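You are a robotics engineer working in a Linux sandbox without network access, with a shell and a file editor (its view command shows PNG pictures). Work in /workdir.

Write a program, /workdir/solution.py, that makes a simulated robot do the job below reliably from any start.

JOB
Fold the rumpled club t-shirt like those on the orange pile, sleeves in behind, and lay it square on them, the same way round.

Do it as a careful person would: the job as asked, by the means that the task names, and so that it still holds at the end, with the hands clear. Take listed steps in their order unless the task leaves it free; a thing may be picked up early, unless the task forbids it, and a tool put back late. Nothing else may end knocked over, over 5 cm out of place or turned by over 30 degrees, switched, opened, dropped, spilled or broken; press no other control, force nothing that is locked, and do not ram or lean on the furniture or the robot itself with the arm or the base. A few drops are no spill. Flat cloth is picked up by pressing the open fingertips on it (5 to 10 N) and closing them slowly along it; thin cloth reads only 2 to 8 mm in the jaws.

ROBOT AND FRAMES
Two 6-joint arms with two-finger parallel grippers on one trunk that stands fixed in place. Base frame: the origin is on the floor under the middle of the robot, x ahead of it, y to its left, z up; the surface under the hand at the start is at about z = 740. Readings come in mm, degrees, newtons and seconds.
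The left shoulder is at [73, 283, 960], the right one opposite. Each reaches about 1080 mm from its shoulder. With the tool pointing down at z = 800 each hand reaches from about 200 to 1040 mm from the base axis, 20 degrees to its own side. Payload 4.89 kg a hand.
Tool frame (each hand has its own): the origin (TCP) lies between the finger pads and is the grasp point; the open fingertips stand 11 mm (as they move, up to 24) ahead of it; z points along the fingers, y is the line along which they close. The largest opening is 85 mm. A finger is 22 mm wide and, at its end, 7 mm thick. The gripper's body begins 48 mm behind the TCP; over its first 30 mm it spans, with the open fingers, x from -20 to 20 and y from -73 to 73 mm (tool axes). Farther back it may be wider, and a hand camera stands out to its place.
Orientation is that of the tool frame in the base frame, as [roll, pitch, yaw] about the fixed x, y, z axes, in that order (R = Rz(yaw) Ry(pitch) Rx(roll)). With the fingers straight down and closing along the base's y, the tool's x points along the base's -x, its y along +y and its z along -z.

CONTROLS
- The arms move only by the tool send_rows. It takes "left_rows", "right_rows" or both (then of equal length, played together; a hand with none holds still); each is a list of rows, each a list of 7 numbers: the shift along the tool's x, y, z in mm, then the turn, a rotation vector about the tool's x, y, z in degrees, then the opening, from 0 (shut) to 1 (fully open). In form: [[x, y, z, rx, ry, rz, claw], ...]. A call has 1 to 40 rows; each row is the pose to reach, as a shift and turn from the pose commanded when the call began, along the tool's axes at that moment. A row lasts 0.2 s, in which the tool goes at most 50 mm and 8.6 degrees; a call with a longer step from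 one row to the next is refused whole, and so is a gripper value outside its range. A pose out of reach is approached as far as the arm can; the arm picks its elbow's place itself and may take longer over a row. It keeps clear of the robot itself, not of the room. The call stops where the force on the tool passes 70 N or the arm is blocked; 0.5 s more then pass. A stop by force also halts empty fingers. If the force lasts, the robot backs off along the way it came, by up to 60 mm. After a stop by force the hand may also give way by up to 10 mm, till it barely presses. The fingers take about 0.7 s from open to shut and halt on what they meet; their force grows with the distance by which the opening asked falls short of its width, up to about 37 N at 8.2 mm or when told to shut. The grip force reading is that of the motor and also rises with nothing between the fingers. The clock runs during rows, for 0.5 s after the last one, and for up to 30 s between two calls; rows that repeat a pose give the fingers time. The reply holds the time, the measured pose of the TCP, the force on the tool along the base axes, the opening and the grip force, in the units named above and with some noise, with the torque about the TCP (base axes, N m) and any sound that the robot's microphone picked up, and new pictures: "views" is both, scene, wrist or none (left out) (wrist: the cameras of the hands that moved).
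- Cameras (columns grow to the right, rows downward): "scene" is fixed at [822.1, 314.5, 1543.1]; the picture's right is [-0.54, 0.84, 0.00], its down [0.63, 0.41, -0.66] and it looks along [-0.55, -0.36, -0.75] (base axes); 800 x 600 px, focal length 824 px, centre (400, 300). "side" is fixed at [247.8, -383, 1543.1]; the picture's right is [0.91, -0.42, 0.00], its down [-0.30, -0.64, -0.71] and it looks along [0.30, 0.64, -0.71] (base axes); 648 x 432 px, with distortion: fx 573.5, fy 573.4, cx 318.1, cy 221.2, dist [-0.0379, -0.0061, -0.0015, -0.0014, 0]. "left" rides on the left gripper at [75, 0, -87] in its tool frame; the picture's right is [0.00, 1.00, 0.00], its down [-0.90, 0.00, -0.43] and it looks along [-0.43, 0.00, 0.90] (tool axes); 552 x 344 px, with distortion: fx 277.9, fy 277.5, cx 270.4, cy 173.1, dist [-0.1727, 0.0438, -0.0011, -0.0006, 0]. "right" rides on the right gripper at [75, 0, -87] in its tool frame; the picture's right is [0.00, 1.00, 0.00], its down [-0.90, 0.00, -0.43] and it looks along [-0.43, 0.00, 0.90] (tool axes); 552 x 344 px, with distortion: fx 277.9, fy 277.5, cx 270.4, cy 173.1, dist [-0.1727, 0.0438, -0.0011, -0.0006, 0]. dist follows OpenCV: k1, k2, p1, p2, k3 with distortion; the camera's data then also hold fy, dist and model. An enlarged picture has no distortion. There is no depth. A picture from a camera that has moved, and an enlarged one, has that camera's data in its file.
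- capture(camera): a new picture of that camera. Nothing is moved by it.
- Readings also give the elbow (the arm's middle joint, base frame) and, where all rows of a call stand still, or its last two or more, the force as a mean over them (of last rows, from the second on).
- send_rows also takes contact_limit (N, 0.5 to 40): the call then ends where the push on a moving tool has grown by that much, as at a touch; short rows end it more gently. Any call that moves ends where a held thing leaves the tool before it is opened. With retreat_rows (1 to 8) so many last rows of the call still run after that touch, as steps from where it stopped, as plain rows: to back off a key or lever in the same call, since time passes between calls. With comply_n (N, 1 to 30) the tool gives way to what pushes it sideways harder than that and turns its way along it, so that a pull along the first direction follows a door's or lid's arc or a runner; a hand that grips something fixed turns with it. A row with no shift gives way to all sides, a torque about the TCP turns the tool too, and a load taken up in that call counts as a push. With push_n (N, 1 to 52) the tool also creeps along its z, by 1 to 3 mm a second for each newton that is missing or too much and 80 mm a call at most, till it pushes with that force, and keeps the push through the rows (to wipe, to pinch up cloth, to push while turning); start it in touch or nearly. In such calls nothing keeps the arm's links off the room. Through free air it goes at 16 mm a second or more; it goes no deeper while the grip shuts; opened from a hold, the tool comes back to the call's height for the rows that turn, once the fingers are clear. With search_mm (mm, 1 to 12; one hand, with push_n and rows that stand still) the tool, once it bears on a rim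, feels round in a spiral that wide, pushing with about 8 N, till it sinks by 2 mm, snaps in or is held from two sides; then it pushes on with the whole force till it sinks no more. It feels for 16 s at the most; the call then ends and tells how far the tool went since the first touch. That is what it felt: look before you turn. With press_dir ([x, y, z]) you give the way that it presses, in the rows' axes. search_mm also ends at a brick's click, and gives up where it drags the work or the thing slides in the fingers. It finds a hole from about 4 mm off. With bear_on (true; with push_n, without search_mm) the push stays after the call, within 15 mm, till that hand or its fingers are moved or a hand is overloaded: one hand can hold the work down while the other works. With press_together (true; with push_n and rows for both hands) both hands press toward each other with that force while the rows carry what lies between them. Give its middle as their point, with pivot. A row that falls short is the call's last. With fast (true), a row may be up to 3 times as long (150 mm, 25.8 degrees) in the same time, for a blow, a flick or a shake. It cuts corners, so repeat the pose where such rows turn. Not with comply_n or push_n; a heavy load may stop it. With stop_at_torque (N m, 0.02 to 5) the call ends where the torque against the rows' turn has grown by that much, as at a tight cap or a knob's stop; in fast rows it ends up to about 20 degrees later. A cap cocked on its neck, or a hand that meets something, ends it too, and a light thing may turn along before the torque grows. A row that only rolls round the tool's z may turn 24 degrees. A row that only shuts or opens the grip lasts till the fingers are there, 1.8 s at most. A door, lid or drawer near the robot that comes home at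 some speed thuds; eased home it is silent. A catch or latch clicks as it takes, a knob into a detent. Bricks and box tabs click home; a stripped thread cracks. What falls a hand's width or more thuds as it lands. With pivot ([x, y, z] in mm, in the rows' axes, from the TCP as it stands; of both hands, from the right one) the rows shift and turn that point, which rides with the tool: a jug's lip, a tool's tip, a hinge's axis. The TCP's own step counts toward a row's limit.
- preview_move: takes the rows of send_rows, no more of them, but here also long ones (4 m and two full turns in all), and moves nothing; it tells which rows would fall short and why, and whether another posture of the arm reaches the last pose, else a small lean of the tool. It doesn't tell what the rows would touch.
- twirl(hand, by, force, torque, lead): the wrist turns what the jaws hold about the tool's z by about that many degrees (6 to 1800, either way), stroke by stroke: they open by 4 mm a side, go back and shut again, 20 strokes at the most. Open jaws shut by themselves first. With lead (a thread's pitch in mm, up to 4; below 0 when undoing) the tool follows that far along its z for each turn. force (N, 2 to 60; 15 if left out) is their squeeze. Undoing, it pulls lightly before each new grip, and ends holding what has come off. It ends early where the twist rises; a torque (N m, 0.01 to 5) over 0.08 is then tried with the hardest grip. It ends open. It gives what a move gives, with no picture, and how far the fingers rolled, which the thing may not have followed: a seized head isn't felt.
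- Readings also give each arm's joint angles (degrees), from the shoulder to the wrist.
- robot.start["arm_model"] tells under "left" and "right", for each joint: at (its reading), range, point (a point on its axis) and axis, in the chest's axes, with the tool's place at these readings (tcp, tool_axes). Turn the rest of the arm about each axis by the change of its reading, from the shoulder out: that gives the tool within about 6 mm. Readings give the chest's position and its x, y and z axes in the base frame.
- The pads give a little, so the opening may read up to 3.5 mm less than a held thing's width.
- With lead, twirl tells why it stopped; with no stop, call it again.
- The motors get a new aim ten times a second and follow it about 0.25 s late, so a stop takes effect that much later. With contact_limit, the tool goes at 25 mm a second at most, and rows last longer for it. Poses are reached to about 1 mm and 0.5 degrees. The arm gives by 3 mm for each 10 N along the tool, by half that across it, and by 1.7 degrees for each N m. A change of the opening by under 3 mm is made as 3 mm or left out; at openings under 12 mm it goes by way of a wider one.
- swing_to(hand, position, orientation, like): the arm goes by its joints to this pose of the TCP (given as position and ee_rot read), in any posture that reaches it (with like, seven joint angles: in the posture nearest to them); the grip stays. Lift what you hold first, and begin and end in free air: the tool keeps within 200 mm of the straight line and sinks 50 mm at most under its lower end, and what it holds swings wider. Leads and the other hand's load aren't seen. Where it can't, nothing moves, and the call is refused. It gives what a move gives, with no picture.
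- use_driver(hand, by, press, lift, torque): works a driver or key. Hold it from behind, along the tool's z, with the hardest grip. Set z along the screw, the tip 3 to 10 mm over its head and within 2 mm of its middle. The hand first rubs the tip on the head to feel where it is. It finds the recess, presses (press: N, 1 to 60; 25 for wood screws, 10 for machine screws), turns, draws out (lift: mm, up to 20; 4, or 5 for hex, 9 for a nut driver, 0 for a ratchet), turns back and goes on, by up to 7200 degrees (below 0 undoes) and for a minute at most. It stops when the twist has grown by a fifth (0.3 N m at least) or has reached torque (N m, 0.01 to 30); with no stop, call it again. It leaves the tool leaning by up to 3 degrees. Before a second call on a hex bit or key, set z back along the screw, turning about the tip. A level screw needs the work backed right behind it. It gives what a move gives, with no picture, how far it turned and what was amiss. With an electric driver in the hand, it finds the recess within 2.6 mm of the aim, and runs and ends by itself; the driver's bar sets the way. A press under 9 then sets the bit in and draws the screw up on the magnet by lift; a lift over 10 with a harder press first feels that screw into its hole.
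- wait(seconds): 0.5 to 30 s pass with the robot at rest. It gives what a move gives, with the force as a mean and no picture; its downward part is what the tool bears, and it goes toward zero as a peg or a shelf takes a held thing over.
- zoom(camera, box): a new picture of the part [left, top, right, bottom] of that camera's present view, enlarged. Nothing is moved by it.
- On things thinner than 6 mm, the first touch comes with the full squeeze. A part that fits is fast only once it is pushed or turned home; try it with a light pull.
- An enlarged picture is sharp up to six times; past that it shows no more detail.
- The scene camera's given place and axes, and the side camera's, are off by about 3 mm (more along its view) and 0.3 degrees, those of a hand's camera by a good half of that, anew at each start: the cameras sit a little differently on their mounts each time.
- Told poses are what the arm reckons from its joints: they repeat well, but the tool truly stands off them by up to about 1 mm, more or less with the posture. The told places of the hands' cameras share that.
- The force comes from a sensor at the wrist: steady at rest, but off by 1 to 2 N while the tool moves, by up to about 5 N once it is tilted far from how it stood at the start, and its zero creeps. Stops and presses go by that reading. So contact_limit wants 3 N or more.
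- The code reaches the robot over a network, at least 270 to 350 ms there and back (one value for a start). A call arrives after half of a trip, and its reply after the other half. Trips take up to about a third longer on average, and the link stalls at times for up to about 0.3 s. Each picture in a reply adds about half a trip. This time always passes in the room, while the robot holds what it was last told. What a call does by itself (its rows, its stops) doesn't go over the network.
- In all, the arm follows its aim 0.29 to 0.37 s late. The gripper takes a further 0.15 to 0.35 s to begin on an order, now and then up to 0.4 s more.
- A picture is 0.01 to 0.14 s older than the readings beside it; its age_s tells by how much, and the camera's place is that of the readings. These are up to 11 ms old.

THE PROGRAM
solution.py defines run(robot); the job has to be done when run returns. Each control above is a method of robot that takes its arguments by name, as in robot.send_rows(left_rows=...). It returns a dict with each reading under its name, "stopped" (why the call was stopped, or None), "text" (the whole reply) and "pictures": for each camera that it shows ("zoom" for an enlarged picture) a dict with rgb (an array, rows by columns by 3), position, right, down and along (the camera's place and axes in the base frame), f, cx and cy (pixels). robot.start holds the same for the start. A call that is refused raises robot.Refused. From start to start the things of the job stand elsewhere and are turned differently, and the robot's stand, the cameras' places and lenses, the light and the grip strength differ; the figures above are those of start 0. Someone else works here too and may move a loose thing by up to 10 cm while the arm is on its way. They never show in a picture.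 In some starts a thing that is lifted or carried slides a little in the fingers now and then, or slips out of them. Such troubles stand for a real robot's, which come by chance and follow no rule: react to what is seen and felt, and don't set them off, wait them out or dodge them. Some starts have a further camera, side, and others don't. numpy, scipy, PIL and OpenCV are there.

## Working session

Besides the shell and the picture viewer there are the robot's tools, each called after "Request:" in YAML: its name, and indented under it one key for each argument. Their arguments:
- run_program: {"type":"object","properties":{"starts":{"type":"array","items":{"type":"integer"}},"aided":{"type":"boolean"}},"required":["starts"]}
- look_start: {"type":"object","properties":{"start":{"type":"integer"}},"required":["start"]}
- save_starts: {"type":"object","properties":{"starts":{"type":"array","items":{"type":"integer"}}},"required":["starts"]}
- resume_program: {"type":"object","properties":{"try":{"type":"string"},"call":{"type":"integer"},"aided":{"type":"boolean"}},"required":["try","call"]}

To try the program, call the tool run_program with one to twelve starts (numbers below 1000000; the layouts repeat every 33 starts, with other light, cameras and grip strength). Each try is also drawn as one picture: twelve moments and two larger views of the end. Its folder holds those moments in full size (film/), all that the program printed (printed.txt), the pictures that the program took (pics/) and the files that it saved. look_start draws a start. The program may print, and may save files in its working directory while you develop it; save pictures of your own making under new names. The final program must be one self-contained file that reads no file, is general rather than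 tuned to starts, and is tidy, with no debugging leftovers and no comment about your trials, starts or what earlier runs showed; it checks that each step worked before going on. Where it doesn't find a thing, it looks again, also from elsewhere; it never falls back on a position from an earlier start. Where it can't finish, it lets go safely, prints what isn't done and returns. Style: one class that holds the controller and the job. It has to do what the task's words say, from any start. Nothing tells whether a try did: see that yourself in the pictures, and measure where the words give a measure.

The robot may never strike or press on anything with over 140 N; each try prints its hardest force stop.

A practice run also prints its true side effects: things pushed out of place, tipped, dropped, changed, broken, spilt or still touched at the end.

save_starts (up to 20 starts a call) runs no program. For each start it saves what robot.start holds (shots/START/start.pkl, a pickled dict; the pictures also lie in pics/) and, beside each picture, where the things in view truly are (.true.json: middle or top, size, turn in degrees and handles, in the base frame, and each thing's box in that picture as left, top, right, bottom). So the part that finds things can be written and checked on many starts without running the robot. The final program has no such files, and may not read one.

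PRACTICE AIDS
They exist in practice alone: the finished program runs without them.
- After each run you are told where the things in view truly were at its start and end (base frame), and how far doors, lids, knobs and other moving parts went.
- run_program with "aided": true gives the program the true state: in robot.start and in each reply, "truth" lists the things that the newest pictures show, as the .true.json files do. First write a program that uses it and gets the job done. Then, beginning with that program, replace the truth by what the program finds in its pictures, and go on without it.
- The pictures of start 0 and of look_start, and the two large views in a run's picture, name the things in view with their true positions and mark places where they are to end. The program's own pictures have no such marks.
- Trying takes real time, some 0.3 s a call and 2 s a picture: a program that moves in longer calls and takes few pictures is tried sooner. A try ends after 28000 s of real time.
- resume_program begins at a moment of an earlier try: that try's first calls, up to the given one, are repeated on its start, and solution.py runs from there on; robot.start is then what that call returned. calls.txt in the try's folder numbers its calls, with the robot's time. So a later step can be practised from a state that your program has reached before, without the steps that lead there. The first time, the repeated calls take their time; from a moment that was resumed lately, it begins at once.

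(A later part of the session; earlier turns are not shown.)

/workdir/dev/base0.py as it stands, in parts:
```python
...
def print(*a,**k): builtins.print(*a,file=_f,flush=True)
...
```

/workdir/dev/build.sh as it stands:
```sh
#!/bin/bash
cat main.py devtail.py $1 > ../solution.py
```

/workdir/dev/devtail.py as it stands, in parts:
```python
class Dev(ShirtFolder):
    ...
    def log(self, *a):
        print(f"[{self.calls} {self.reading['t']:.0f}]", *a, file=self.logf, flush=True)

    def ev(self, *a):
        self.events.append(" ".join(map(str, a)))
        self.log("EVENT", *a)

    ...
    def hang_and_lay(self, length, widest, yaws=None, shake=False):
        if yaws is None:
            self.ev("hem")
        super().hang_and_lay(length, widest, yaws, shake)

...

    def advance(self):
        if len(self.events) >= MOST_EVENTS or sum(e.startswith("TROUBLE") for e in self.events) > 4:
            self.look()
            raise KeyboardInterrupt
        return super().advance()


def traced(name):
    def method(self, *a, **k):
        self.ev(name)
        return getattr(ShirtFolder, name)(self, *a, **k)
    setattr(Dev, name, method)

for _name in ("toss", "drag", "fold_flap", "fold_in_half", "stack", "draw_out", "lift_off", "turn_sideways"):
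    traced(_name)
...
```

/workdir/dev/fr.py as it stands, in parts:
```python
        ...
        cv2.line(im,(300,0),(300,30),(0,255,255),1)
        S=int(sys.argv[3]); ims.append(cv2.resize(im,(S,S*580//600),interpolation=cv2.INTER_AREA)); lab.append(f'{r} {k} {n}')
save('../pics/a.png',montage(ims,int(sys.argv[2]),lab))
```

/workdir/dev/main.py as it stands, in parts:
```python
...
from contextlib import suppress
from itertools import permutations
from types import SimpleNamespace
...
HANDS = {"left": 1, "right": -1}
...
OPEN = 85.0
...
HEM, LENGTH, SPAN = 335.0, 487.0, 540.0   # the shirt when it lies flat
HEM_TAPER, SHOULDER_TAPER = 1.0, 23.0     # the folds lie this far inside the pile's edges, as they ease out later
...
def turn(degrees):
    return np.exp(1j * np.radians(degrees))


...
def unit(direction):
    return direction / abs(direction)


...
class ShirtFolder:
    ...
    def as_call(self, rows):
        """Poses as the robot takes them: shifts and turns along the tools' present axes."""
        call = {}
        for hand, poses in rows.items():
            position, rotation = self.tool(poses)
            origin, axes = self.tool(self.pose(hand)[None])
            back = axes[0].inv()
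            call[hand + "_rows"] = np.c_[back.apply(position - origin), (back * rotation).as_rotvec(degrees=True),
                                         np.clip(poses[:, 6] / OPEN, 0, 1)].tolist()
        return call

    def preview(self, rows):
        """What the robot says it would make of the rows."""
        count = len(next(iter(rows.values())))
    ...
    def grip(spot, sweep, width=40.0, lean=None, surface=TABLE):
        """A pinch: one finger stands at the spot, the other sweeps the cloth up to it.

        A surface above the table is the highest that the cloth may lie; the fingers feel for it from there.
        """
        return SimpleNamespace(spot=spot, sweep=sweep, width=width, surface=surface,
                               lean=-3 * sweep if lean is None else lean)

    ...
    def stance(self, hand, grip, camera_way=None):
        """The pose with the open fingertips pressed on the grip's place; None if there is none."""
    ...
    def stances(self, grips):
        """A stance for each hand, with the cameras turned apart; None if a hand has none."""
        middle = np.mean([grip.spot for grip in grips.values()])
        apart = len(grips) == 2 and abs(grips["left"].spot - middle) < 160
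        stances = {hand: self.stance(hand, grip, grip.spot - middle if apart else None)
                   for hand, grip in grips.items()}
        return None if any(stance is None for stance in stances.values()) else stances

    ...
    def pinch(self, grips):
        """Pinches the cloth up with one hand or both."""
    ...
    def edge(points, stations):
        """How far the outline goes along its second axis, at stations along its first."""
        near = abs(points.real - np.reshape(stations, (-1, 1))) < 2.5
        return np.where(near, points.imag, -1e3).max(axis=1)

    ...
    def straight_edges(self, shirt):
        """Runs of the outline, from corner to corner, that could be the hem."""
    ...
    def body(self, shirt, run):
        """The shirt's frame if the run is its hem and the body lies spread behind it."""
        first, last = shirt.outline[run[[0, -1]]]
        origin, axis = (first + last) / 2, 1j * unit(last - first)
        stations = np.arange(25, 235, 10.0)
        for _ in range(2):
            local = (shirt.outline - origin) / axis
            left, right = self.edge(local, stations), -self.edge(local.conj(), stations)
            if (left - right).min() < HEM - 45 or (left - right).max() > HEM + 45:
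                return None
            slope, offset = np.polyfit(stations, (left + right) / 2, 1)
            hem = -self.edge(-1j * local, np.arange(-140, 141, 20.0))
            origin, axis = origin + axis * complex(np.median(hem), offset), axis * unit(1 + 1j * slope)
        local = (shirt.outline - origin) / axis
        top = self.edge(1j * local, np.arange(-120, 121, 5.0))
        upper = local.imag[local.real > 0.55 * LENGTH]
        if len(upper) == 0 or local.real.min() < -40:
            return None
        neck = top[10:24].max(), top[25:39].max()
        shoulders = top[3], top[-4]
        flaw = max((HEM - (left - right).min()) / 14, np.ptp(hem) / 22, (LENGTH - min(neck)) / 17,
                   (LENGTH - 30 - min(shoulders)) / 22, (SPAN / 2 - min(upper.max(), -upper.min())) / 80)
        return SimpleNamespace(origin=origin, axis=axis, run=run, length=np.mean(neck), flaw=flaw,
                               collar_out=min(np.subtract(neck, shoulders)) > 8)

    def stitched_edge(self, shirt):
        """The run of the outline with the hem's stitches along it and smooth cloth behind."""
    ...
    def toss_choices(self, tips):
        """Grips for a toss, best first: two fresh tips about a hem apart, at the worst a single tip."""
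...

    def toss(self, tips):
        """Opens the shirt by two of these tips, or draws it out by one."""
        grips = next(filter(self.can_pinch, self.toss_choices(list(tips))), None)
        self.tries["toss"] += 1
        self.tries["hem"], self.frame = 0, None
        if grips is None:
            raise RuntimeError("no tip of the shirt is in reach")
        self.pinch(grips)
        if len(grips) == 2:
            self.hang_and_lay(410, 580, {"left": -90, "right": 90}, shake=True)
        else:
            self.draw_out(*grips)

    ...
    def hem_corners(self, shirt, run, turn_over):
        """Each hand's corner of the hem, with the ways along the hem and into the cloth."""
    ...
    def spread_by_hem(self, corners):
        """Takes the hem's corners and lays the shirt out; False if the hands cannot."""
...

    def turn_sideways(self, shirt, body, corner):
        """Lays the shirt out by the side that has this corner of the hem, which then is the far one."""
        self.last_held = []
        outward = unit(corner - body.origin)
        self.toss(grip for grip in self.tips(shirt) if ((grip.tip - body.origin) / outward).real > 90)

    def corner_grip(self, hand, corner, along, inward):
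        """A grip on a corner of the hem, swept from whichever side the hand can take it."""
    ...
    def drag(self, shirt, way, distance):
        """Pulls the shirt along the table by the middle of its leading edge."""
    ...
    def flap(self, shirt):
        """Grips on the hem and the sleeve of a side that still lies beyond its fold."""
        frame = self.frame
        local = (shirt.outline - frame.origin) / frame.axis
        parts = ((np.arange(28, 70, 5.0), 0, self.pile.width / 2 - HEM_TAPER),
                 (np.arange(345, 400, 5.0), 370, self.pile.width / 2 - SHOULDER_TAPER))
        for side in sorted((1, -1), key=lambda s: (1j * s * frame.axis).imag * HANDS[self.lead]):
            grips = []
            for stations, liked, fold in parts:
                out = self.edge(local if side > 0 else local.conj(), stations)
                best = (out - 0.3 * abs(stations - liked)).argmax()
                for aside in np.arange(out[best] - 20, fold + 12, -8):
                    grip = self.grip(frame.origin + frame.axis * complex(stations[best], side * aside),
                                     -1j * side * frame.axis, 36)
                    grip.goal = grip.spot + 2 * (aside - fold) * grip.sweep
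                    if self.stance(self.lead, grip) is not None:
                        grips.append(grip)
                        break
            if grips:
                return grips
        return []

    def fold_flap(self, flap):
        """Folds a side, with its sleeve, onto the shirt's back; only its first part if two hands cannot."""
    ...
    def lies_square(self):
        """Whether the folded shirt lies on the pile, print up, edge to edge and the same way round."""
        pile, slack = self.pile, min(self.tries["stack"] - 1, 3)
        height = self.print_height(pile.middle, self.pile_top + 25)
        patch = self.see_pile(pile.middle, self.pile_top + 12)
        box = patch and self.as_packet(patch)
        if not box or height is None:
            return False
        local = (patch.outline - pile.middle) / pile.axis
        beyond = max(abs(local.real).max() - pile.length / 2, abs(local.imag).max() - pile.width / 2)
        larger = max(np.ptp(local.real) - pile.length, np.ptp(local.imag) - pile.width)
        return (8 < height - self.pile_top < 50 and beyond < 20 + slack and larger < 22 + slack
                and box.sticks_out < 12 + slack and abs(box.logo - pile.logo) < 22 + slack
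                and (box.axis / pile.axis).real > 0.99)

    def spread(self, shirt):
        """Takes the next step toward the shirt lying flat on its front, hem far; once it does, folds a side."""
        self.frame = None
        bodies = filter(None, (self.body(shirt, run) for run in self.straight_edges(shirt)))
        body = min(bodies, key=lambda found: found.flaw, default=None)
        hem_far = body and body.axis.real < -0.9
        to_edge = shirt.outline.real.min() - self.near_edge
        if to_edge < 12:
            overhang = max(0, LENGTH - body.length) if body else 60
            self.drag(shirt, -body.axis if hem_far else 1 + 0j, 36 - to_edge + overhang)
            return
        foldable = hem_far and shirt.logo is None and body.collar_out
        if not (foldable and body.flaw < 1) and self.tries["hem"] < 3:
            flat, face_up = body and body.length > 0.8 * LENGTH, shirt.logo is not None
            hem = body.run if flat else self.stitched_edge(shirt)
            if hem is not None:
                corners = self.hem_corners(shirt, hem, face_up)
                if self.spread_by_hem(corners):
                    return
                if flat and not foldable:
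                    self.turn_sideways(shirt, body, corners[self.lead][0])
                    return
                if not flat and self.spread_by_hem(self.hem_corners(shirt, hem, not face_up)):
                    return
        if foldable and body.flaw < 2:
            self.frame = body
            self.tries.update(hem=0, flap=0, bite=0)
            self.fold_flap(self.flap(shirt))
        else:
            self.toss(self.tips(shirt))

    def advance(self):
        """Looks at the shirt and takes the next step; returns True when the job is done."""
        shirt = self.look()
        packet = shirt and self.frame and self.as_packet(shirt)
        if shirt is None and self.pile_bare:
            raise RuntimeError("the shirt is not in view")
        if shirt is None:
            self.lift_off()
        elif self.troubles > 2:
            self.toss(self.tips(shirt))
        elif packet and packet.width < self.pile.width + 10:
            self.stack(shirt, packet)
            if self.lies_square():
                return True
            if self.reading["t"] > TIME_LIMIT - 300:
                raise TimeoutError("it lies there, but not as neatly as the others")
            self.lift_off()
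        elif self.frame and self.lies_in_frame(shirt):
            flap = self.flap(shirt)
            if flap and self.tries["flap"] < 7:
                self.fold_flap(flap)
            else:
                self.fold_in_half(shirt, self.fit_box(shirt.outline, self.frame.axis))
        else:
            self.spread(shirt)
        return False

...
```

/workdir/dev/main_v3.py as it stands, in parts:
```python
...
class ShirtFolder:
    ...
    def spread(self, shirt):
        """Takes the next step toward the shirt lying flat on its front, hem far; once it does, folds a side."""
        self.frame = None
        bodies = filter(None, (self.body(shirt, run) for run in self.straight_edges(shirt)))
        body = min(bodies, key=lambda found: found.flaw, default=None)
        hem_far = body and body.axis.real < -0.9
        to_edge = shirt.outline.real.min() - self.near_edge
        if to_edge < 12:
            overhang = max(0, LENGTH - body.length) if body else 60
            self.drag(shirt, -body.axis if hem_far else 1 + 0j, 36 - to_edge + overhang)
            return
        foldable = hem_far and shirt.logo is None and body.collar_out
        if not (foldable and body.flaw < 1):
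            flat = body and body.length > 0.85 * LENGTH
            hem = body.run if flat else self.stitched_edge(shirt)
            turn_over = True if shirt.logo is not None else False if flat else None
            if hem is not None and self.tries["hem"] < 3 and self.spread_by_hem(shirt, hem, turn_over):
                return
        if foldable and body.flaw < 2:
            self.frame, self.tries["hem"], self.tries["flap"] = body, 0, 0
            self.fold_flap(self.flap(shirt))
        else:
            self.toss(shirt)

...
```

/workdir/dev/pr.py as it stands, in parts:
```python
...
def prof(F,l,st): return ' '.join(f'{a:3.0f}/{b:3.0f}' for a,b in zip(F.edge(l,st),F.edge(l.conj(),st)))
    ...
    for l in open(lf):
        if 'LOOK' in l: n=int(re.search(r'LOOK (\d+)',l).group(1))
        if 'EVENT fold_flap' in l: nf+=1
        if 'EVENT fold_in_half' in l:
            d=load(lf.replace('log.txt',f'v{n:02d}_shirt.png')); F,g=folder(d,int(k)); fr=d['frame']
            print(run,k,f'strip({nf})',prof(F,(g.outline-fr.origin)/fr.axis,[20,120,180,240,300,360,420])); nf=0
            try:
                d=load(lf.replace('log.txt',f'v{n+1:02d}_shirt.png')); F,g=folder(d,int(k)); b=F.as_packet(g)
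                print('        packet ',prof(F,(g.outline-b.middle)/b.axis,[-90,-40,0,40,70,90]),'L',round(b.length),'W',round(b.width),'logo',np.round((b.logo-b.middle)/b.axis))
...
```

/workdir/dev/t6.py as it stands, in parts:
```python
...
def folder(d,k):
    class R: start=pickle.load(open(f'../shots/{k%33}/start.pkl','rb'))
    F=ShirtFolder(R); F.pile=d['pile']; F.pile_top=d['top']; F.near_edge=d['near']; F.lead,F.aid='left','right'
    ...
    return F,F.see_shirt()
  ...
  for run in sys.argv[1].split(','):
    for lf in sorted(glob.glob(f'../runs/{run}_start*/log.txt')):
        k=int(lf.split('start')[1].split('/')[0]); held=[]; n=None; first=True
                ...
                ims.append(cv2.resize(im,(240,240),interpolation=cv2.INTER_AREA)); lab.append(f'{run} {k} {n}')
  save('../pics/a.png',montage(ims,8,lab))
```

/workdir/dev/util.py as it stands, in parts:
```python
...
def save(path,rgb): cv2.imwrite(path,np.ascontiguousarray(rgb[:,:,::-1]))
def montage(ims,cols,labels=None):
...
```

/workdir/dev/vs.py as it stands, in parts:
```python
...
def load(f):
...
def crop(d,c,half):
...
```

View /workdir/pics/a.png

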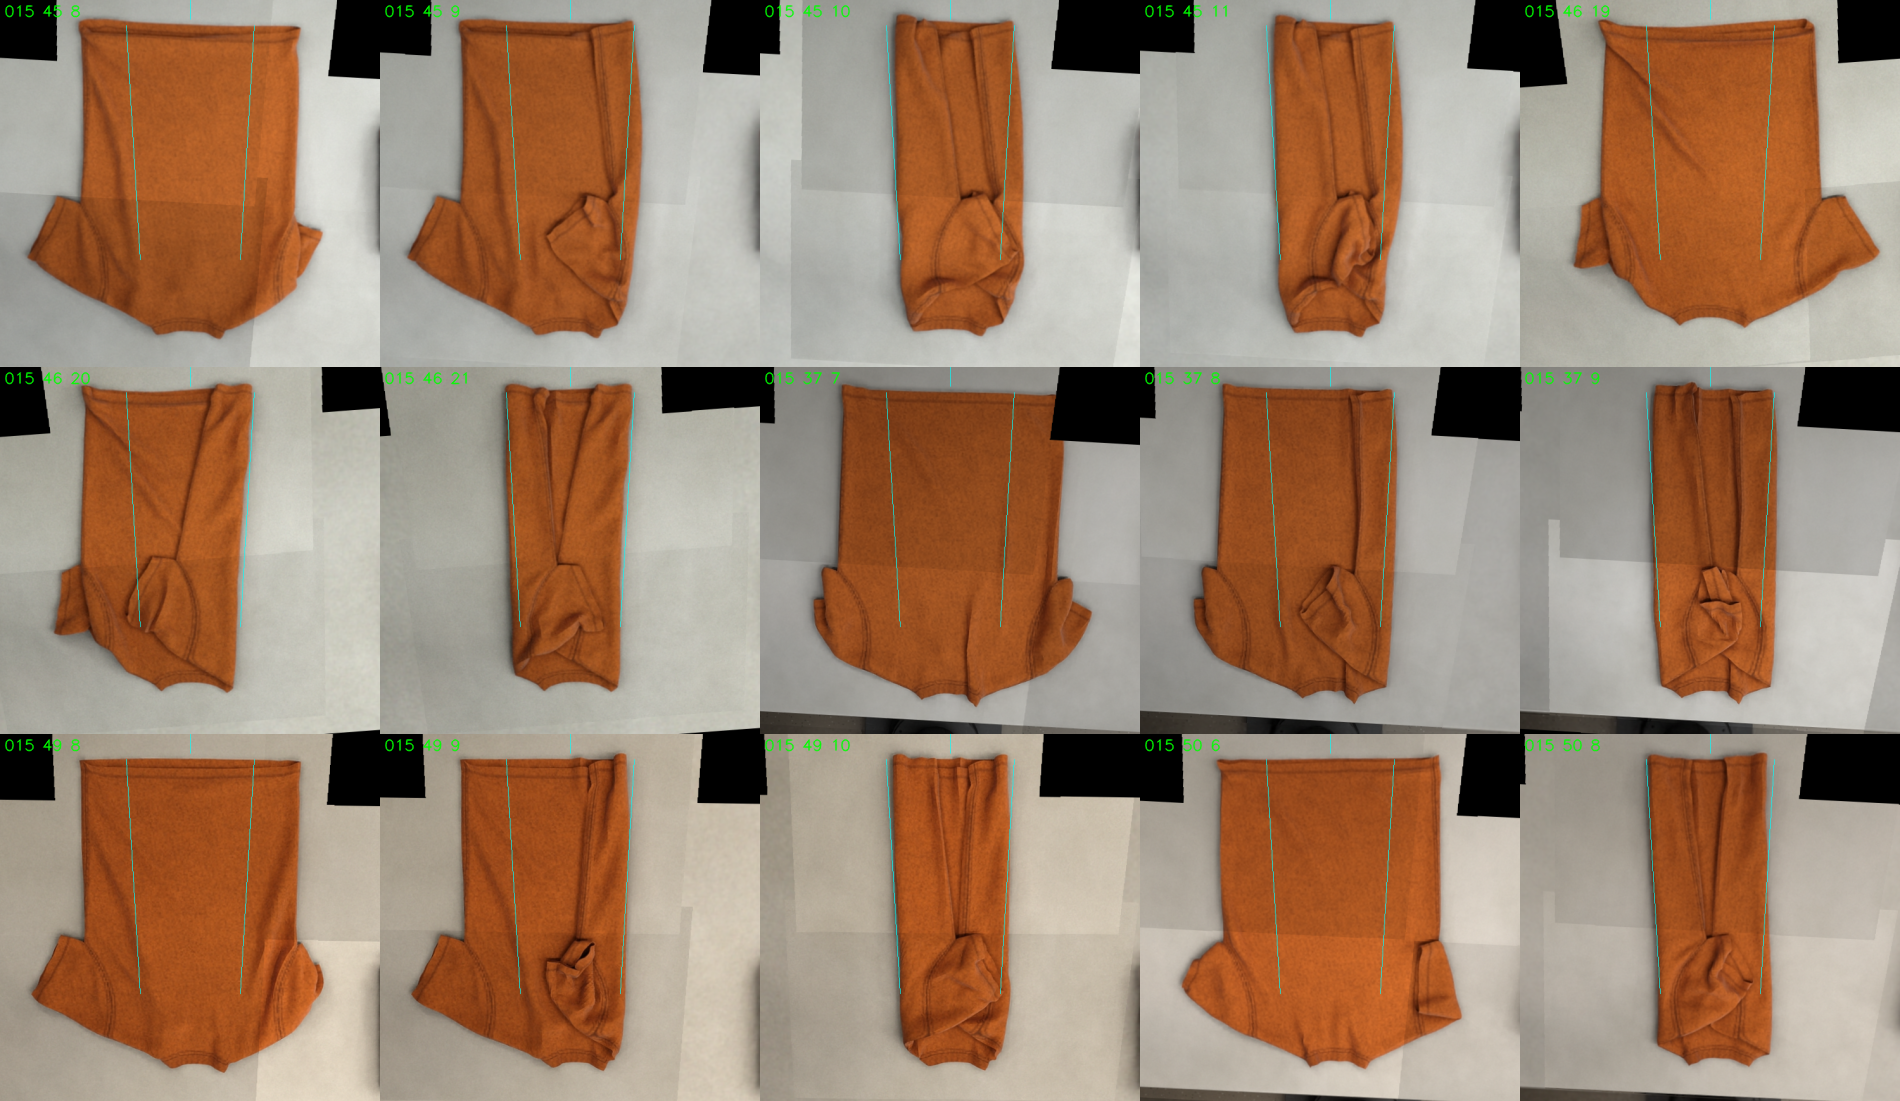

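```bash
cd /workdir/dev; cat > t7.py <<'EOF'
from pr import *
for run in sys.argv[1].split(','):
  for lf in sorted(glob.glob(f'../runs/{run}_start*/log.txt')):
    k=int(lf.split('start')[1].split('/')[0]); n=None; first=True
    for l in open(lf):
        if 'LOOK' in l: n=int(re.search(r'LOOK (\d+)',l).group(1))
        if 'EVENT fold_flap' in l and first:
            first=False
            d=load(lf.replace('log.txt',f'v{n:02d}_shirt.png')); F,g=folder(d,k); fr=load(lf.replace('log.txt',f'v{n+1:02d}_shirt.png'))['frame']
            lo=(g.outline-fr.origin)/fr.axis
            neck=[t['neck'] for t in d['truth'] if 'neck' in t]
            nk=(complex(*neck[0][:2])-fr.origin)/fr.axis if neck else 0
            st=np.arange(-100,101,2.0); top=F.edge(1j*lo,-st); a=st[:45][top[:45].argmax()]; b=st[56:][top[56:].argmax()]
            print(run,k,'flat hem',np.round(F.edge(-1j*lo,[-155,-130,-80,0,80,130,155])).astype(int),'neck',np.round(nk),'tips',(a+b)/2,b-a,'sleeves',round(lo.imag.max()),round(lo.imag.min()),end=' ')
        if 'EVENT fold_in_half' in l:
            first=True
            d=load(lf.replace('log.txt',f'v{n:02d}_shirt.png')); F,g=folder(d,k); fr=d['frame']
            lo=(g.outline-fr.origin)/fr.axis
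            print('\n      strip hem',np.round(F.edge(-1j*lo,[-80,-60,-40,-20,0,20,40,60,80])).astype(int),prof(F,lo,[20,180,240,360]))
    if not first: print()
EOF
python3 t7.py 015,014
```

```text
015 35 flat hem [ 8  7  4 -2 -8 -1 -6] neck (460+29j) tips 22.0 68.0 sleeves 176 -218 
      strip hem [16 10  7  7  2 -2 -6  2 -1]  93/105  96/104  94/ 93 107/ 85
015 37 flat hem [10  5  2  0 -2 -4 -5] neck (477-2j) tips -4.0 84.0 sleeves 222 -215 
      strip hem [11 10 12 11  3  4  3  2  2] 100/ 90 103/ 91 103/ 90 101/ 87
015 40 flat hem [ 3  3  3  0 -2 -2 -3] neck (479+8j) tips 10.0 76.0 sleeves 240 -205 
      strip hem [ 6  4  3  3  0 -1 -1  3  6]  96/ 98  98/ 96  96/ 95  94/ 89
015 40 flat hem [ 13  10   5   0  -5 -12 -13] neck (481-8j) tips -11.0 90.0 sleeves 203 -221 
015 43 flat hem [ 5  5  3  0 -3 -3 -4] neck (483-8j) tips -9.0 70.0 sleeves 241 -230 
      strip hem [10  5  5  4  3  3  2  2  2] 103/ 96 109/101 106/100  99/ 88
015 45 flat hem [ 9  9  3  0 -2 -2 -3] neck (481-8j) tips -4.0 92.0 sleeves 206 -254 
      strip hem [15 12  7  4  3  2  1  1  2] 100/ 87 113/ 85 112/ 86  91/ 79
015 45 flat hem [-1 -4 -6  0  5  7  9] neck (474+2j) tips 1.0 110.0 sleeves 215 -185 
015 46 flat hem [-2 -2  0  0 -1  1  2] neck (470+14j) tips 14.0 88.0 sleeves 246 -216 
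      strip hem [4 3 4 0 0 1 6 6 9]  91/ 98  87/ 91  85/ 89  87/ 80
015 46 flat hem [ 5 -1 -4 -1  5  8  7] neck (460+6j) tips 1.0 102.0 sleeves 264 -213 
      strip hem [11  6  6  3  4  4 10 10 12]  96/100  82/ 98  79/ 96  78/ 91
015 47 flat hem [-1  1  0  0  0  2  3] neck (474+13j) tips 16.0 76.0 sleeves 254 -241 
      strip hem [9 5 6 3 0 1 7 8 9]  94/ 88  92/ 87  90/ 86  92/ 78
015 49 flat hem [-1  0  0  0 -1 -2 -2] neck (482+3j) tips 11.0 78.0 sleeves 209 -249 
      strip hem [ 8  2  2  0  0  2 -1  0  7]  90/ 90  93/ 87  92/ 84  94/ 79
015 50 flat hem [-2 -1 -2  0  0  1  2] neck (477+5j) tips 11.0 82.0 sleeves 206 -233 
      strip hem [ 6  2  0 -1 -1  2  5  5  9]  87/ 96  89/ 92  90/ 88  96/ 82
015 51 flat hem [-1 -2 -1  1  0 -1 -2] neck (483+8j) tips 4.0 100.0 sleeves 245 -241 
      strip hem [0 1 2 2 3 3 3 4 7]  88/105 102/103 101/ 95  98/ 82
015 52 flat hem [-5 -6 -4  0  2  5  8] neck (473+20j) tips 20.0 84.0 sleeves 256 -235 
      strip hem [ 3  2  1  2  1  8 10 12 13]  89/101  88/ 97  86/ 93  92/ 82
014 10 flat hem [-1 -2 -1  0  3  1  0] neck (478+11j) tips 10.0 92.0 sleeves 258 -244 
014 12 flat hem [ 0 -1 -1  0  0  1  2] neck (473+10j) tips 13.0 82.0 sleeves 257 -246 
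      strip hem [ 6  3  6  0 -1  4  5  6  7]  92/ 94  87/ 91  85/ 90  87/ 80
014 15 flat hem [-2  0  0 -4  2  2  0] neck (478-1j) tips -5.0 98.0 sleeves 255 -246 
      strip hem [4 3 3 6 3 2 1 0 1]  98/ 99  90/102  89/100  90/ 89
014 16 flat hem [ 5  3  0  0 -1 -1  3] neck (469-8j) tips -8.0 96.0 sleeves 175 -192 
      strip hem [10 10  7  2  0  1  3  5  8]  93/100  94/101  92/ 98  88/ 93
014 18 flat hem [ 1  0  0  0 -1 -5 -8] neck (484+5j) tips 2.0 96.0 sleeves 248 -239 
      strip hem [2 0 0 0 0 0 0 1 6]  83/ 99  82/103  81/ 98  81/ 88
014 19 flat hem [ 8  4  3  0 -5 -9 -7] neck (483-15j) tips -7.0 66.0 sleeves 200 -216 
      strip hem [8 4 4 5 6 4 4 4 9]  90/ 97  98/ 84  98/ 80  97/ 74
014 2 flat hem [-3 -1  1  0 -1  0  1] neck (477+20j) tips 14.0 80.0 sleeves 217 -195 
      strip hem [-15 -18 -15 -13 -10  -6  -2   2   2]  83/ 91  97/ 76  96/ 67  90/ 72
014 4 flat hem [-4  3  1  0 -1 -1 -3] neck (469+11j) tips 9.0 86.0 sleeves 255 -225 
      strip hem [2 6 1 2 0 1 1 2 9]  88/103  85/100  85/ 99  86/ 88
014 5 flat hem [-5 -4 -2  0  1  2  3] neck (477+17j) tips 18.0 76.0 sleeves 249 -223 
      strip hem [3 1 1 1 2 3 5 5 9]  99/ 98  97/ 96  97/ 94  97/ 87
014 6 flat hem [-2 -2 -2  0  0  1  2] neck (476+5j) tips 10.0 80.0 sleeves 250 -210 
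      strip hem [4 2 1 1 2 2 9 4 8]  93/ 98  89/ 98  91/ 95  92/ 88
014 9 flat hem [-3 -2 -1  0  2  3  3] neck (474+13j) tips 16.0 84.0 sleeves 224 -241 
      strip hem [6 3 0 1 2 2 4 7 9]  99/ 93  97/ 90  98/ 89  98/ 82
```

```bash
cd /workdir/dev; grep -n -E "LOOK|EVENT|preview" ../runs/015_start43/log.txt | cut -c1-330 | sed -E 's/row ([0-9]+, ){3,}/row .. /; s/\[\{.*//' | sed -n 1,22p; echo ...; grep -n -E "LOOK|EVENT|preview|contact_limit': 14" ../runs/015_start43/log.txt | cut -c1-330 | sed -E 's/row ([0-9]+, ){3,}/row .. /; s/\[\{.*//' | awk '/LOOK 16/,/LOOK 17/'; grep -n -E "LOOK|EVENT|preview|contact_limit': 14" ../runs/015_start51/log.txt | cut -c1-330 | sed -E 's/row ([0-9]+, ){3,}/row .. /; s/\[\{.*//' | awk '/LOOK 6 /,/LOOK 7 /'
```

```text
10:[40 28] LOOK 4 (31129, True, None) 
12:[40 28] EVENT toss
26:[72 73] LOOK 5 (108139, True, np.complex128(697.8190825498647+124.16519779025207j)) 
33:[81 94] EVENT hem
41:[105 116] LOOK 6 (166488, True, None) 
43:[105 116] EVENT fold_flap
44:[106 116]    preview left hand would fall short: row 26, 27 (row 26: the arm would meet the other arm; short by 9.0 mm and 2.0 degrees; another posture of the arm reaches the last pose) right hand would fall short: row .. 26 (row 22: the arm would meet the other arm; 
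45:[107 116]    preview left hand would fall short: row 26, 27 (row 26: the arm would meet the other arm; short by 5.0 mm and 0.0 degrees; another posture of the arm reaches the last pose) right hand would fall short: row .. 26 (row 22: the arm would meet the other arm; 
46:[108 116]    preview left hand would fall short: row 25, 26 (row 25: the arm would meet the other arm; short by 9.0 mm and 2.0 degrees; another posture of the arm reaches the last pose) right hand would fall short: row 23, 24, 25 (row 23: the arm would meet the other arm; short by
47:[109 116]    preview left hand would fall short: row 25, 26 (row 25: the arm would meet the other arm; short by 7.0 mm and 1.0 degrees; another posture of the arm reaches the last pose) right hand would fall short: row 23, 24, 25 (row 23: the arm would meet the other arm; short by
58:[134 149] LOOK 7 (151403, True, None) 
60:[134 149] EVENT fold_flap
71:[157 180] LOOK 8 (129918, True, None) 
73:[157 180] EVENT fold_flap
74:[158 180]    preview left hand would fall short: row 25, 26 (row 25: the arm would meet the other arm; short by 11.0 mm and 2.0 degrees; another posture of the arm reaches the last pose) right hand would fall short: row 24, 25 (row 24: the arm would meet the other arm; short by 14
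75:[159 180]    preview right hand would fall short: row 24, 25, 26 (row 24: the arm would meet the other arm; short by 8.0 mm and 1.0 degrees; another posture of the arm reaches the last pose)
76:[160 180]    preview left hand would fall short: row 25, 26 (row 25: the arm would meet the other arm; short by 7.0 mm and 1.0 degrees; another posture of the arm reaches the last pose) right hand would fall short: row 24, 25 (row 24: the arm would meet the other arm; short by 16.
77:[161 180]    preview left hand would fall short: row 27 (row 27: the arm would meet the other arm; short by 10.0 mm and 1.0 degrees; another posture of the arm reaches the last pose) right hand would fall short: row .. 27 (row 24: the arm would meet the other arm; short b
87:[183 210] LOOK 9 (115110, True, None) 
89:[183 210] EVENT fold_flap
100:[206 240] LOOK 10 (94592, True, None) 
102:[206 240] EVENT fold_in_half
...
192:[399 504] LOOK 16 (165134, True, np.complex128(526.0288478362766+212.9983147680173j)) 
194:[399 504] EVENT turn_sideways
195:[399 504] EVENT toss
198:[405 518]   play 3 {'contact_limit': 14}  | l [812, 40, 738, -49, 5, -6] w52.2 g0 F[1, 1, 2]
201:[407 524] EVENT draw_out
208:[428 542] LOOK 17 (60302, True, None) 
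44:[115 143] LOOK 6 (169707, True, None) 
46:[115 143] EVENT fold_flap
47:[116 143]    preview left hand would fall short: row 27, 28 (row 27: the arm would meet the other arm; short by 7.0 mm and 1.0 degrees; another posture of the arm reaches the last pose) right hand would fall short: row .. 27 (row 19: the arm would meet
48:[117 143]    preview left hand would fall short: row 27, 28 (row 27: the arm would meet the other arm; short by 9.0 mm and 1.0 degrees; another posture of the arm reaches the last pose) right hand would fall short: row .. 28 (row 19: the arm would 
49:[118 143]    preview left hand would fall short: row 27 (row 27: the arm would meet the other arm; short by 10.0 mm and 2.0 degrees; another posture of the arm reaches the last pose) right hand would fall short: row .. 27 (row 21: the arm would meet the other 
50:[119 143]    preview left hand would fall short: row 27 (row 27: the arm would meet the other arm; short by 9.0 mm and 1.0 degrees; another posture of the arm reaches the last pose) right hand would fall short: row .. 27 (row 20: the arm would meet the oth
53:[124 161]   play 3 {'contact_limit': 14}  | l [875, 229, 740, 3, 0, -3] w36.0 g0 F[0, 1, 2]
61:[144 177] LOOK 7 (151977, True, None) 
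```

```bash
cd /workdir/dev; cp main.py main_v4.py; python3 - <<'EOF'
import re
s=open('main.py').read()
def rep(a,b,cnt=1):
    global s
    assert s.count(a)==cnt,(a,s.count(a))
    s=s.replace(a,b)

rep('''            back = axes[0].inv()
            call[hand + "_rows"] = np.c_[back.apply(position - origin), (back * rotation).as_rotvec(degrees=True),
                                         np.clip(poses[:, 6] / OPEN, 0, 1)].tolist()
''','''            back = axes[0].inv()
            turns = (back * rotation).as_rotvec(degrees=True)
            for before, now in zip(turns, turns[1:]):
                if np.linalg.norm(now - before) > 180:      # keep on the same way past half a turn
                    now *= 1 - 360 / np.linalg.norm(now)
            call[hand + "_rows"] = np.c_[back.apply(position - origin), turns, np.clip(poses[:, 6] / OPEN, 0, 1)].tolist()
''')

rep('''        neck = top[10:24].max(), top[25:39].max()
        shoulders = top[3], top[-4]
''','''        peaks = np.array([10 + top[10:24].argmax(), 25 + top[25:39].argmax()])
        neck, shoulders = top[peaks], top[[3, -4]]
''')
rep('''        return SimpleNamespace(origin=origin, axis=axis, run=run, length=np.mean(neck), flaw=flaw,
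                               collar_out=min(np.subtract(neck, shoulders)) > 8)
''','''        collar_out = min(neck - shoulders) > 8
        if collar_out:
            axis *= unit(complex(neck.mean(), 120 - 5 * peaks.mean()))
        return SimpleNamespace(origin=origin, axis=axis, run=run, length=neck.mean(), flaw=flaw, collar_out=collar_out)
''')

rep('''    def toss(self, tips):
        """Opens the shirt by two of these tips, or draws it out by one."""
        grips = next(filter(self.can_pinch, self.toss_choices(list(tips))), None)
        self.tries["toss"] += 1
        self.tries["hem"], self.frame = 0, None
        if grips is None:
            raise RuntimeError("no tip of the shirt is in reach")
        self.pinch(grips)
        if len(grips) == 2:
            self.hang_and_lay(410, 580, {"left": -90, "right": 90}, shake=True)
''','''    def edge_choices(self, tips, way):
        """Grips on the two ends of the edge that faces this way, best first."""
        ends = [sorted(tips, key=lambda grip: -(grip.tip / way / turn(slant)).real)[:2] for slant in (45, -45)]
        pairs = [sorted(pair, key=lambda grip: (grip.tip / complex(1, HANDS[self.lead])).real) for pair in product(*ends)]
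        return [{self.aid: near, self.lead: far} for near, far in pairs if abs(((far.tip - near.tip) / way).imag) > 240]

    def toss(self, shirt, way=None, length=410.0):
        """Opens the shirt by two tips, if possible those of the edge that faces this way; or draws it out by one."""
        tips = list(self.tips(shirt))
        choices = (self.edge_choices(tips, way) if way else []) + self.toss_choices(tips)
        grips = next(filter(self.can_pinch, choices), None)
        self.tries["toss"] += 1
        self.tries["hem"], self.frame = 0, None
        if grips is None:
            raise RuntimeError("no tip of the shirt is in reach")
        self.pinch(grips)
        if len(grips) == 2:
            self.hang_and_lay(length, 580, {"left": -90, "right": 90}, shake=True)
''')
rep('from itertools import permutations','from itertools import permutations, product')
rep('''    def turn_sideways(self, shirt, body, corner):
        """Lays the shirt out by the side that has this corner of the hem, which then is the far one."""
        self.last_held = []
        outward = unit(corner - body.origin)
        self.toss(grip for grip in self.tips(shirt) if ((grip.tip - body.origin) / outward).real > 90)

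''','')
a=s.index('        hem_far = body and body.axis.real < -0.9'); b=s.index('    def advance(self):')
s=s[:a]+'''        flat, face_up = body and body.length > 0.8 * LENGTH, shirt.logo is not None
        hem_far, sideways = body and body.axis.real < -0.9, flat and abs(body.axis.imag) > 0.7
        to_edge = shirt.outline.real.min() - self.near_edge
        if to_edge < 12 and not sideways:
            overhang = max(0, LENGTH - body.length) if body else 60
            self.drag(shirt, -body.axis if hem_far else 1 + 0j, 36 - to_edge + overhang)
            return
        right_way = flat and hem_far and not face_up
        allowed = 1 if self.tries["hem"] < 2 else min(1.25 + 0.05 * self.tries["toss"], 1.8)
        if right_way and body.collar_out and body.flaw < allowed:
            self.frame = body
            self.tries.update(hem=0, flap=0, bite=0)
            self.fold_flap(self.flap(shirt))
            return
        hem = body.run if flat else self.stitched_edge(shirt)
        if hem is not None and self.tries["hem"] < 3:
            for turn_over in (face_up,) if flat else (face_up, not face_up):
                if self.spread_by_hem(self.hem_corners(shirt, hem, turn_over)):
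                    return
        if right_way:
            self.toss(shirt, -1)
        elif flat:
            self.toss(shirt, -1j * HANDS[self.lead], 410 if sideways else 470)
        else:
            self.toss(shirt)

'''+s[b:]
rep('self.toss(self.tips(shirt))','self.toss(shirt)')
rep('packet.width < self.pile.width + 10','packet.width < self.pile.width + 20')
rep('''beyond < 20 + slack and larger < 22 + slack
                and box.sticks_out < 12 + slack and abs(box.logo - pile.logo) < 22 + slack''','''beyond < 23 + slack and larger < 28 + slack
                and box.sticks_out < 13 + slack and abs(box.logo - pile.logo) < 28 + slack''')
rep('''                    grip.goal = grip.spot + 2 * (aside - fold) * grip.sweep
''','''                    slack = 0.35 * max(0, full - out[best]) * (out[best] > HEM / 2)     # cloth hidden in a pleat
                    grip.goal = grip.spot + (2 * (aside - fold) + slack) * grip.sweep
''')
rep('''        parts = ((np.arange(28, 70, 5.0), 0, self.pile.width / 2 - HEM_TAPER),
                 (np.arange(345, 400, 5.0), 370, self.pile.width / 2 - SHOULDER_TAPER))''','''        parts = ((np.arange(28, 70, 5.0), 0, HEM / 2, self.pile.width / 2 - HEM_TAPER),
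                 (np.arange(345, 400, 5.0), 370, SPAN / 2 - 25, self.pile.width / 2 - SHOULDER_TAPER))''')
rep('for stations, liked, fold in parts:','for stations, liked, full, fold in parts:')
open('main.py','w').write(s)
d=open('devtail.py').read()
d=d.replace(', "turn_sideways")',')').replace('''        self.ev(name)
''','''        self.ev(name + ({-1: "_near", -1j: "_side"}[a[1]] if name == "toss" and len(a) > 1 else ""))
''')
open('devtail.py','w').write(d)
EOF
cat > t8.py <<'EOF'
from t6 import *
ims=[];lab=[]
for spec in sys.argv[1].split(' '):
    r,k,idx=spec.split(':')
    for n in idx.split(','):
        d=load(f'../runs/{r}_start{k}/v{int(n):02d}_shirt.png'); F,sh=folder(d,int(k))
        tips=list(F.tips(sh)); way=complex(sys.argv[2]); ch=F.edge_choices(tips,way)
        c=sh.middle; H=380; im=crop(d,c,H); px=lambda p:(int(H+c.imag-p.imag),int(H+c.real-p.real))
        for t in tips: cv2.circle(im,px(t.tip),7,(0,255,0),2)
        print(spec,n,[[F.stance(h,g) is not None for h,g in gr.items()] for gr in ch])
        ok=[g for g in ch if F.stances(g)]
        for g,col in zip(ok[:2][::-1],((0,0,255),(0,255,255))[-len(ok[:2]):]):
            p=[px(t.tip) for t in g.values()]; cv2.line(im,p[0],p[-1],col,3); cv2.circle(im,px(g['left'].tip),14,col,3)
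        ims.append(cv2.resize(im,(320,320),interpolation=cv2.INTER_AREA)); lab.append(f'{r} {k} {n}')
save('../pics/a.png',montage(ims,6,lab))
EOF
python3 t8.py "015:43:6,16,19,20 015:51:6,16,17,18,19,20 015:35:8,10,11 015:46:17,18 015:45:6,7 014:15:10" " -1j"
```

```text
015:43:6,16,19,20 6 [[True, True], [True, True]]
015:43:6,16,19,20 16 [[True, True], [True, True], [True, True], [True, True]]
015:43:6,16,19,20 19 [[True, True], [True, True]]
015:43:6,16,19,20 20 [[True, True], [True, True], [True, True], [True, True]]
015:51:6,16,17,18,19,20 6 [[True, True], [True, True]]
015:51:6,16,17,18,19,20 16 [[True, True]]
015:51:6,16,17,18,19,20 17 [[True, True]]
015:51:6,16,17,18,19,20 18 [[True, True], [True, True], [True, True], [True, True]]
015:51:6,16,17,18,19,20 19 [[True, True], [True, True], [True, True], [True, True]]
015:51:6,16,17,18,19,20 20 [[True, True], [True, True], [True, True], [True, True]]
015:35:8,10,11 8 [[True, True], [True, True]]
015:35:8,10,11 10 [[True, True], [True, True]]
015:35:8,10,11 11 [[True, True], [True, True]]
015:46:17,18 17 [[True, True], [True, True], [True, True], [True, True]]
015:46:17,18 18 [[True, True], [True, True], [True, True], [True, True]]
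015:45:6,7 6 [[True, True], [True, True]]
015:45:6,7 7 [[True, True], [True, True]]
014:15:10 10 [[True, True], [False, True]]
```

View /workdir/pics/a.png

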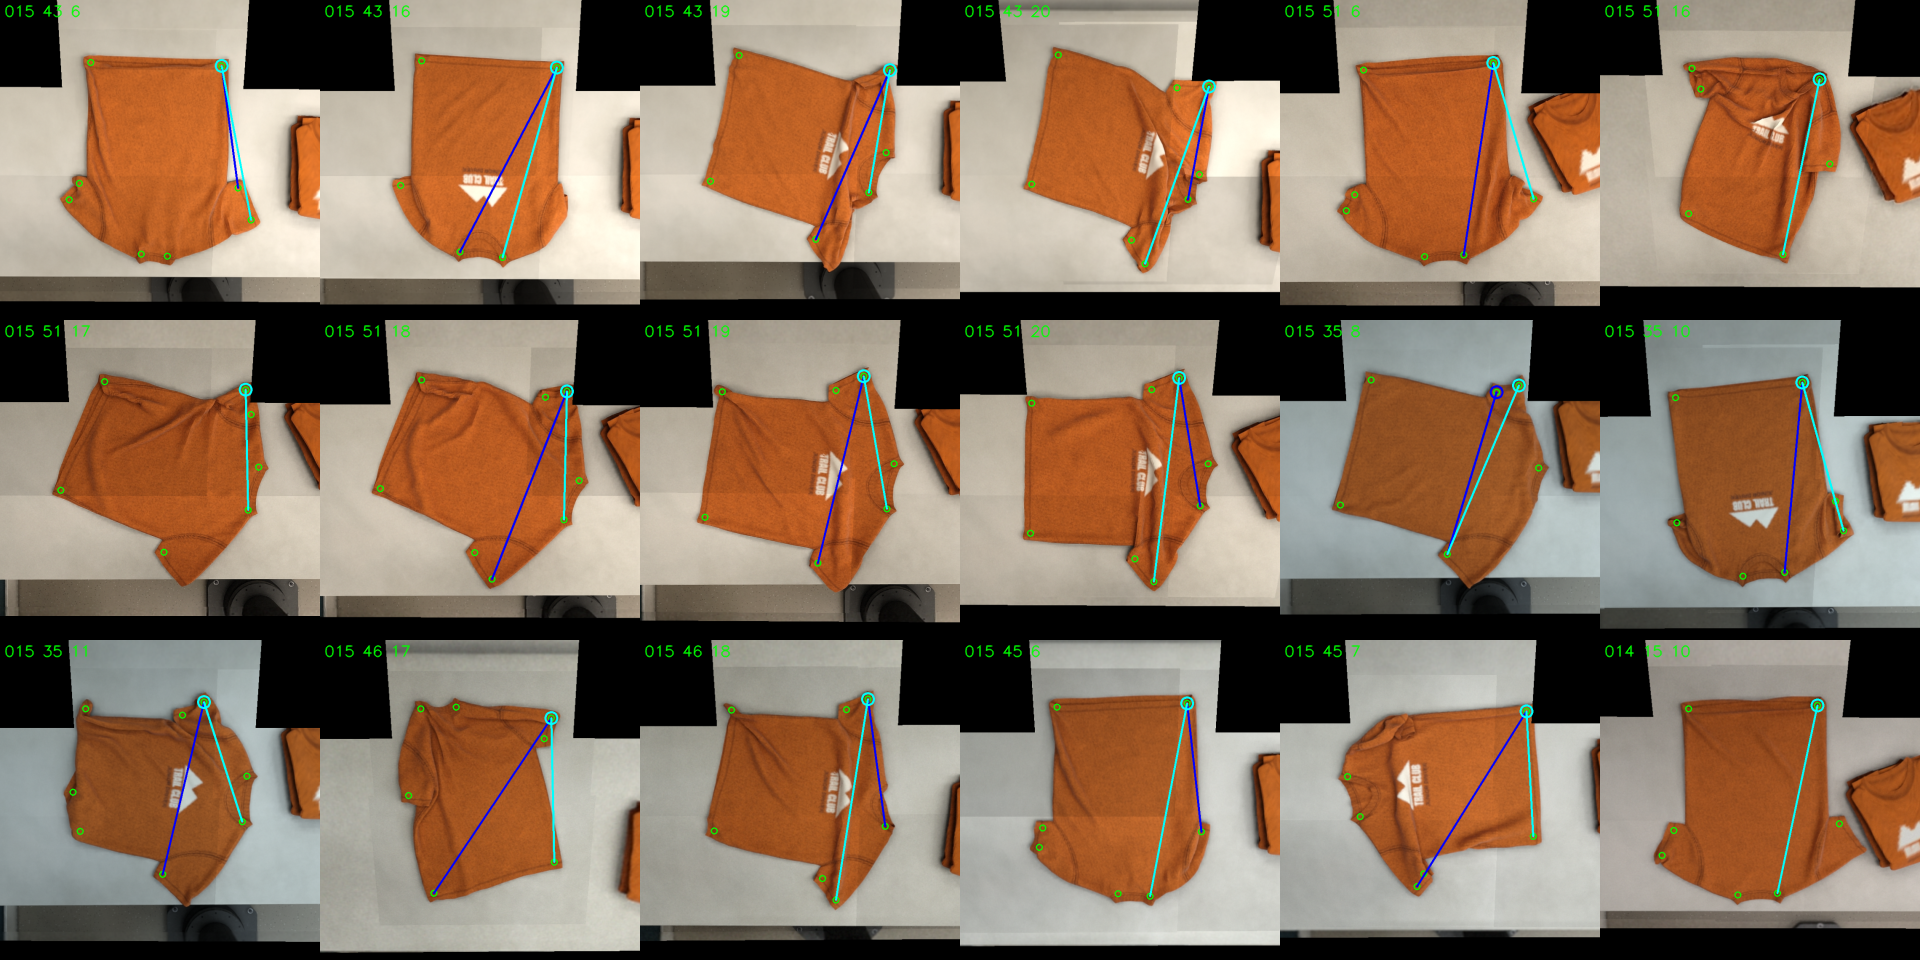

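```bash
cd /workdir/dev; sed -i 's/for slant in (45, -45)\]/for slant in (55, -55)]/' main.py; cat > t9.py <<'EOF'
from t6 import *
from multiprocessing import Pool
def one(f):
    k=int(f.split('start')[1].split('/')[0]); d=load(f)
    if 'near' not in d or d['pile'] is None: return
    neck=[t['neck'] for t in d['truth'] if 'neck' in t]
    if not neck: return
    F,sh=folder(d,k)
    if sh is None: return
    bs=[b for b in (F.body(sh,r) for r in F.straight_edges(sh)) if b]
    b=min(bs,key=lambda b:b.flaw,default=None)
    if not b or b.length<0.8*LENGTH: return
    nk=(complex(*neck[0][:2])-b.origin)/b.axis
    st=F.stitched_edge(sh)
    same=None if st is None else len(np.intersect1d(st,b.run))>0.5*len(st)
    if b.flaw<1.2 and nk.real>400 and same: return
    return f"{f[8:]} flaw {b.flaw:.1f} len {b.length:.0f} neck {np.round(nk)} logo {sh.logo and np.round((sh.logo-b.origin)/b.axis)} stitched {same} {'' if nk.real>330 else 'WRONG'}"
if __name__=='__main__':
    fs=sorted(sum((glob.glob(f'../runs/{r}_start*/v*_shirt.png') for r in sys.argv[1].split(',')),[]))
    for r in Pool(4).map(one,fs):
        if r: print(r)
EOF
nproc; timeout 550 python3 t9.py 011,014,015
```

```text
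2
011_start1/v03_shirt.png flaw 6.1 len 403 neck (407-35j) logo (300+7j) stitched True 
011_start13/v03_shirt.png flaw 6.8 len 390 neck (396-32j) logo (294+9j) stitched True 
011_start15/v05_shirt.png flaw 1.5 len 462 neck (458-4j) logo None stitched None 
011_start15/v06_shirt.png flaw 1.5 len 462 neck (458-1j) logo None stitched True 
011_start15/v07_shirt.png flaw 1.5 len 462 neck (459-2j) logo None stitched True 
011_start15/v08_shirt.png flaw 1.5 len 462 neck (458-1j) logo None stitched True 
011_start17/v03_shirt.png flaw 4.7 len 429 neck (427-37j) logo (319+9j) stitched True 
011_start7/v03_shirt.png flaw 5.1 len 424 neck (418-32j) logo (303+11j) stitched True 
014_start12/v05_shirt.png flaw 6.7 len 396 neck (390-19j) logo (299+18j) stitched True 
014_start12/v18_shirt.png flaw 5.6 len 500 neck (29-101j) logo (182-18j) stitched None WRONG
014_start14/v08_shirt.png flaw 2.0 len 456 neck (458+19j) logo (292-60j) stitched True 
014_start14/v15_shirt.png flaw 2.8 len 461 neck (447+6j) logo None stitched True 
014_start16/v05_shirt.png flaw 4.8 len 426 neck (418-35j) logo (306+11j) stitched True 
014_start16/v11_shirt.png flaw 1.3 len 478 neck (465+3j) logo None stitched True 
014_start16/v12_shirt.png flaw 1.3 len 481 neck (469-0j) logo None stitched True 
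014_start19/v06_shirt.png flaw 2.4 len 486 neck (479-4j) logo None stitched True 
014_start19/v07_shirt.png flaw 1.5 len 486 neck (479-11j) logo None stitched True 
014_start19/v08_shirt.png flaw 1.3 len 486 neck (483-10j) logo None stitched True 
014_start4/v05_shirt.png flaw 5.5 len 417 neck (417-52j) logo (312-3j) stitched True 
014_start4/v06_shirt.png flaw 0.7 len 481 neck (469+1j) logo None stitched False 
014_start4/v13_shirt.png flaw 2.8 len 453 neck (439-30j) logo None stitched True 
014_start5/v05_shirt.png flaw 5.1 len 427 neck (422-32j) logo (305+15j) stitched True 
014_start6/v05_shirt.png flaw 5.6 len 412 neck (410-48j) logo (312-0j) stitched True 
015_start35/v08_shirt.png flaw 1.5 len 464 neck (467-11j) logo None stitched True 
015_start35/v14_shirt.png flaw 2.4 len 471 neck (477-10j) logo (296+7j) stitched True 
015_start35/v15_shirt.png flaw 1.7 len 464 neck (464+4j) logo None stitched True 
015_start35/v16_shirt.png flaw 2.0 len 459 neck (461+4j) logo None stitched True 
015_start37/v05_shirt.png flaw 5.4 len 410 neck (401-24j) logo (310+17j) stitched True 
015_start37/v06_shirt.png flaw 1.3 len 484 neck (475-6j) logo None stitched True 
015_start40/v19_shirt.png flaw 2.9 len 444 neck (434+2j) logo None stitched None 
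015_start40/v20_shirt.png flaw 2.1 len 478 neck (468+3j) logo None stitched True 
015_start40/v21_shirt.png flaw 1.3 len 486 neck (477-0j) logo None stitched True 
015_start40/v22_shirt.png flaw 1.7 len 486 neck (481+2j) logo None stitched True 
015_start43/v19_shirt.png flaw 4.6 len 414 neck (398+4j) logo (277+6j) stitched True 
015_start43/v20_shirt.png flaw 4.4 len 416 neck (394-24j) logo (279+3j) stitched True 
015_start45/v07_shirt.png flaw 2.1 len 461 neck (450+32j) logo (301+9j) stitched True 
015_start46/v16_shirt.png flaw 3.5 len 437 neck (28-111j) logo None stitched False WRONG
015_start46/v17_shirt.png flaw 2.7 len 446 neck (445+65j) logo None stitched True 
015_start46/v18_shirt.png flaw 5.0 len 417 neck (408+15j) logo (291+11j) stitched True 
015_start47/v05_shirt.png flaw 5.3 len 417 neck (414-34j) logo (305+14j) stitched True 
015_start49/v05_shirt.png flaw 4.3 len 428 neck (420-26j) logo (308+17j) stitched True 
015_start49/v07_shirt.png flaw 2.8 len 447 neck (444-6j) logo (285+3j) stitched True 
015_start50/v05_shirt.png flaw 5.5 len 415 neck (417-47j) logo (311+6j) stitched True 
015_start51/v06_shirt.png flaw 0.4 len 490 neck (483+3j) logo None stitched None 
015_start51/v14_shirt.png flaw 2.3 len 482 neck (483+1j) logo None stitched True 
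015_start51/v16_shirt.png flaw 7.4 len 485 neck (46+104j) logo (168+7j) stitched None WRONG
015_start51/v17_shirt.png flaw 1.7 len 465 neck (461+1j) logo None stitched True 
015_start51/v18_shirt.png flaw 1.8 len 474 neck (469-3j) logo None stitched True 
015_start51/v19_shirt.png flaw 1.8 len 458 neck (450-1j) logo (290+3j) stitched True 
015_start51/v20_shirt.png flaw 2.8 len 447 neck (434-37j) logo (290-3j) stitched True 
015_start52/v05_shirt.png flaw 4.9 len 423 neck (424-32j) logo (312+12j) stitched True 
```

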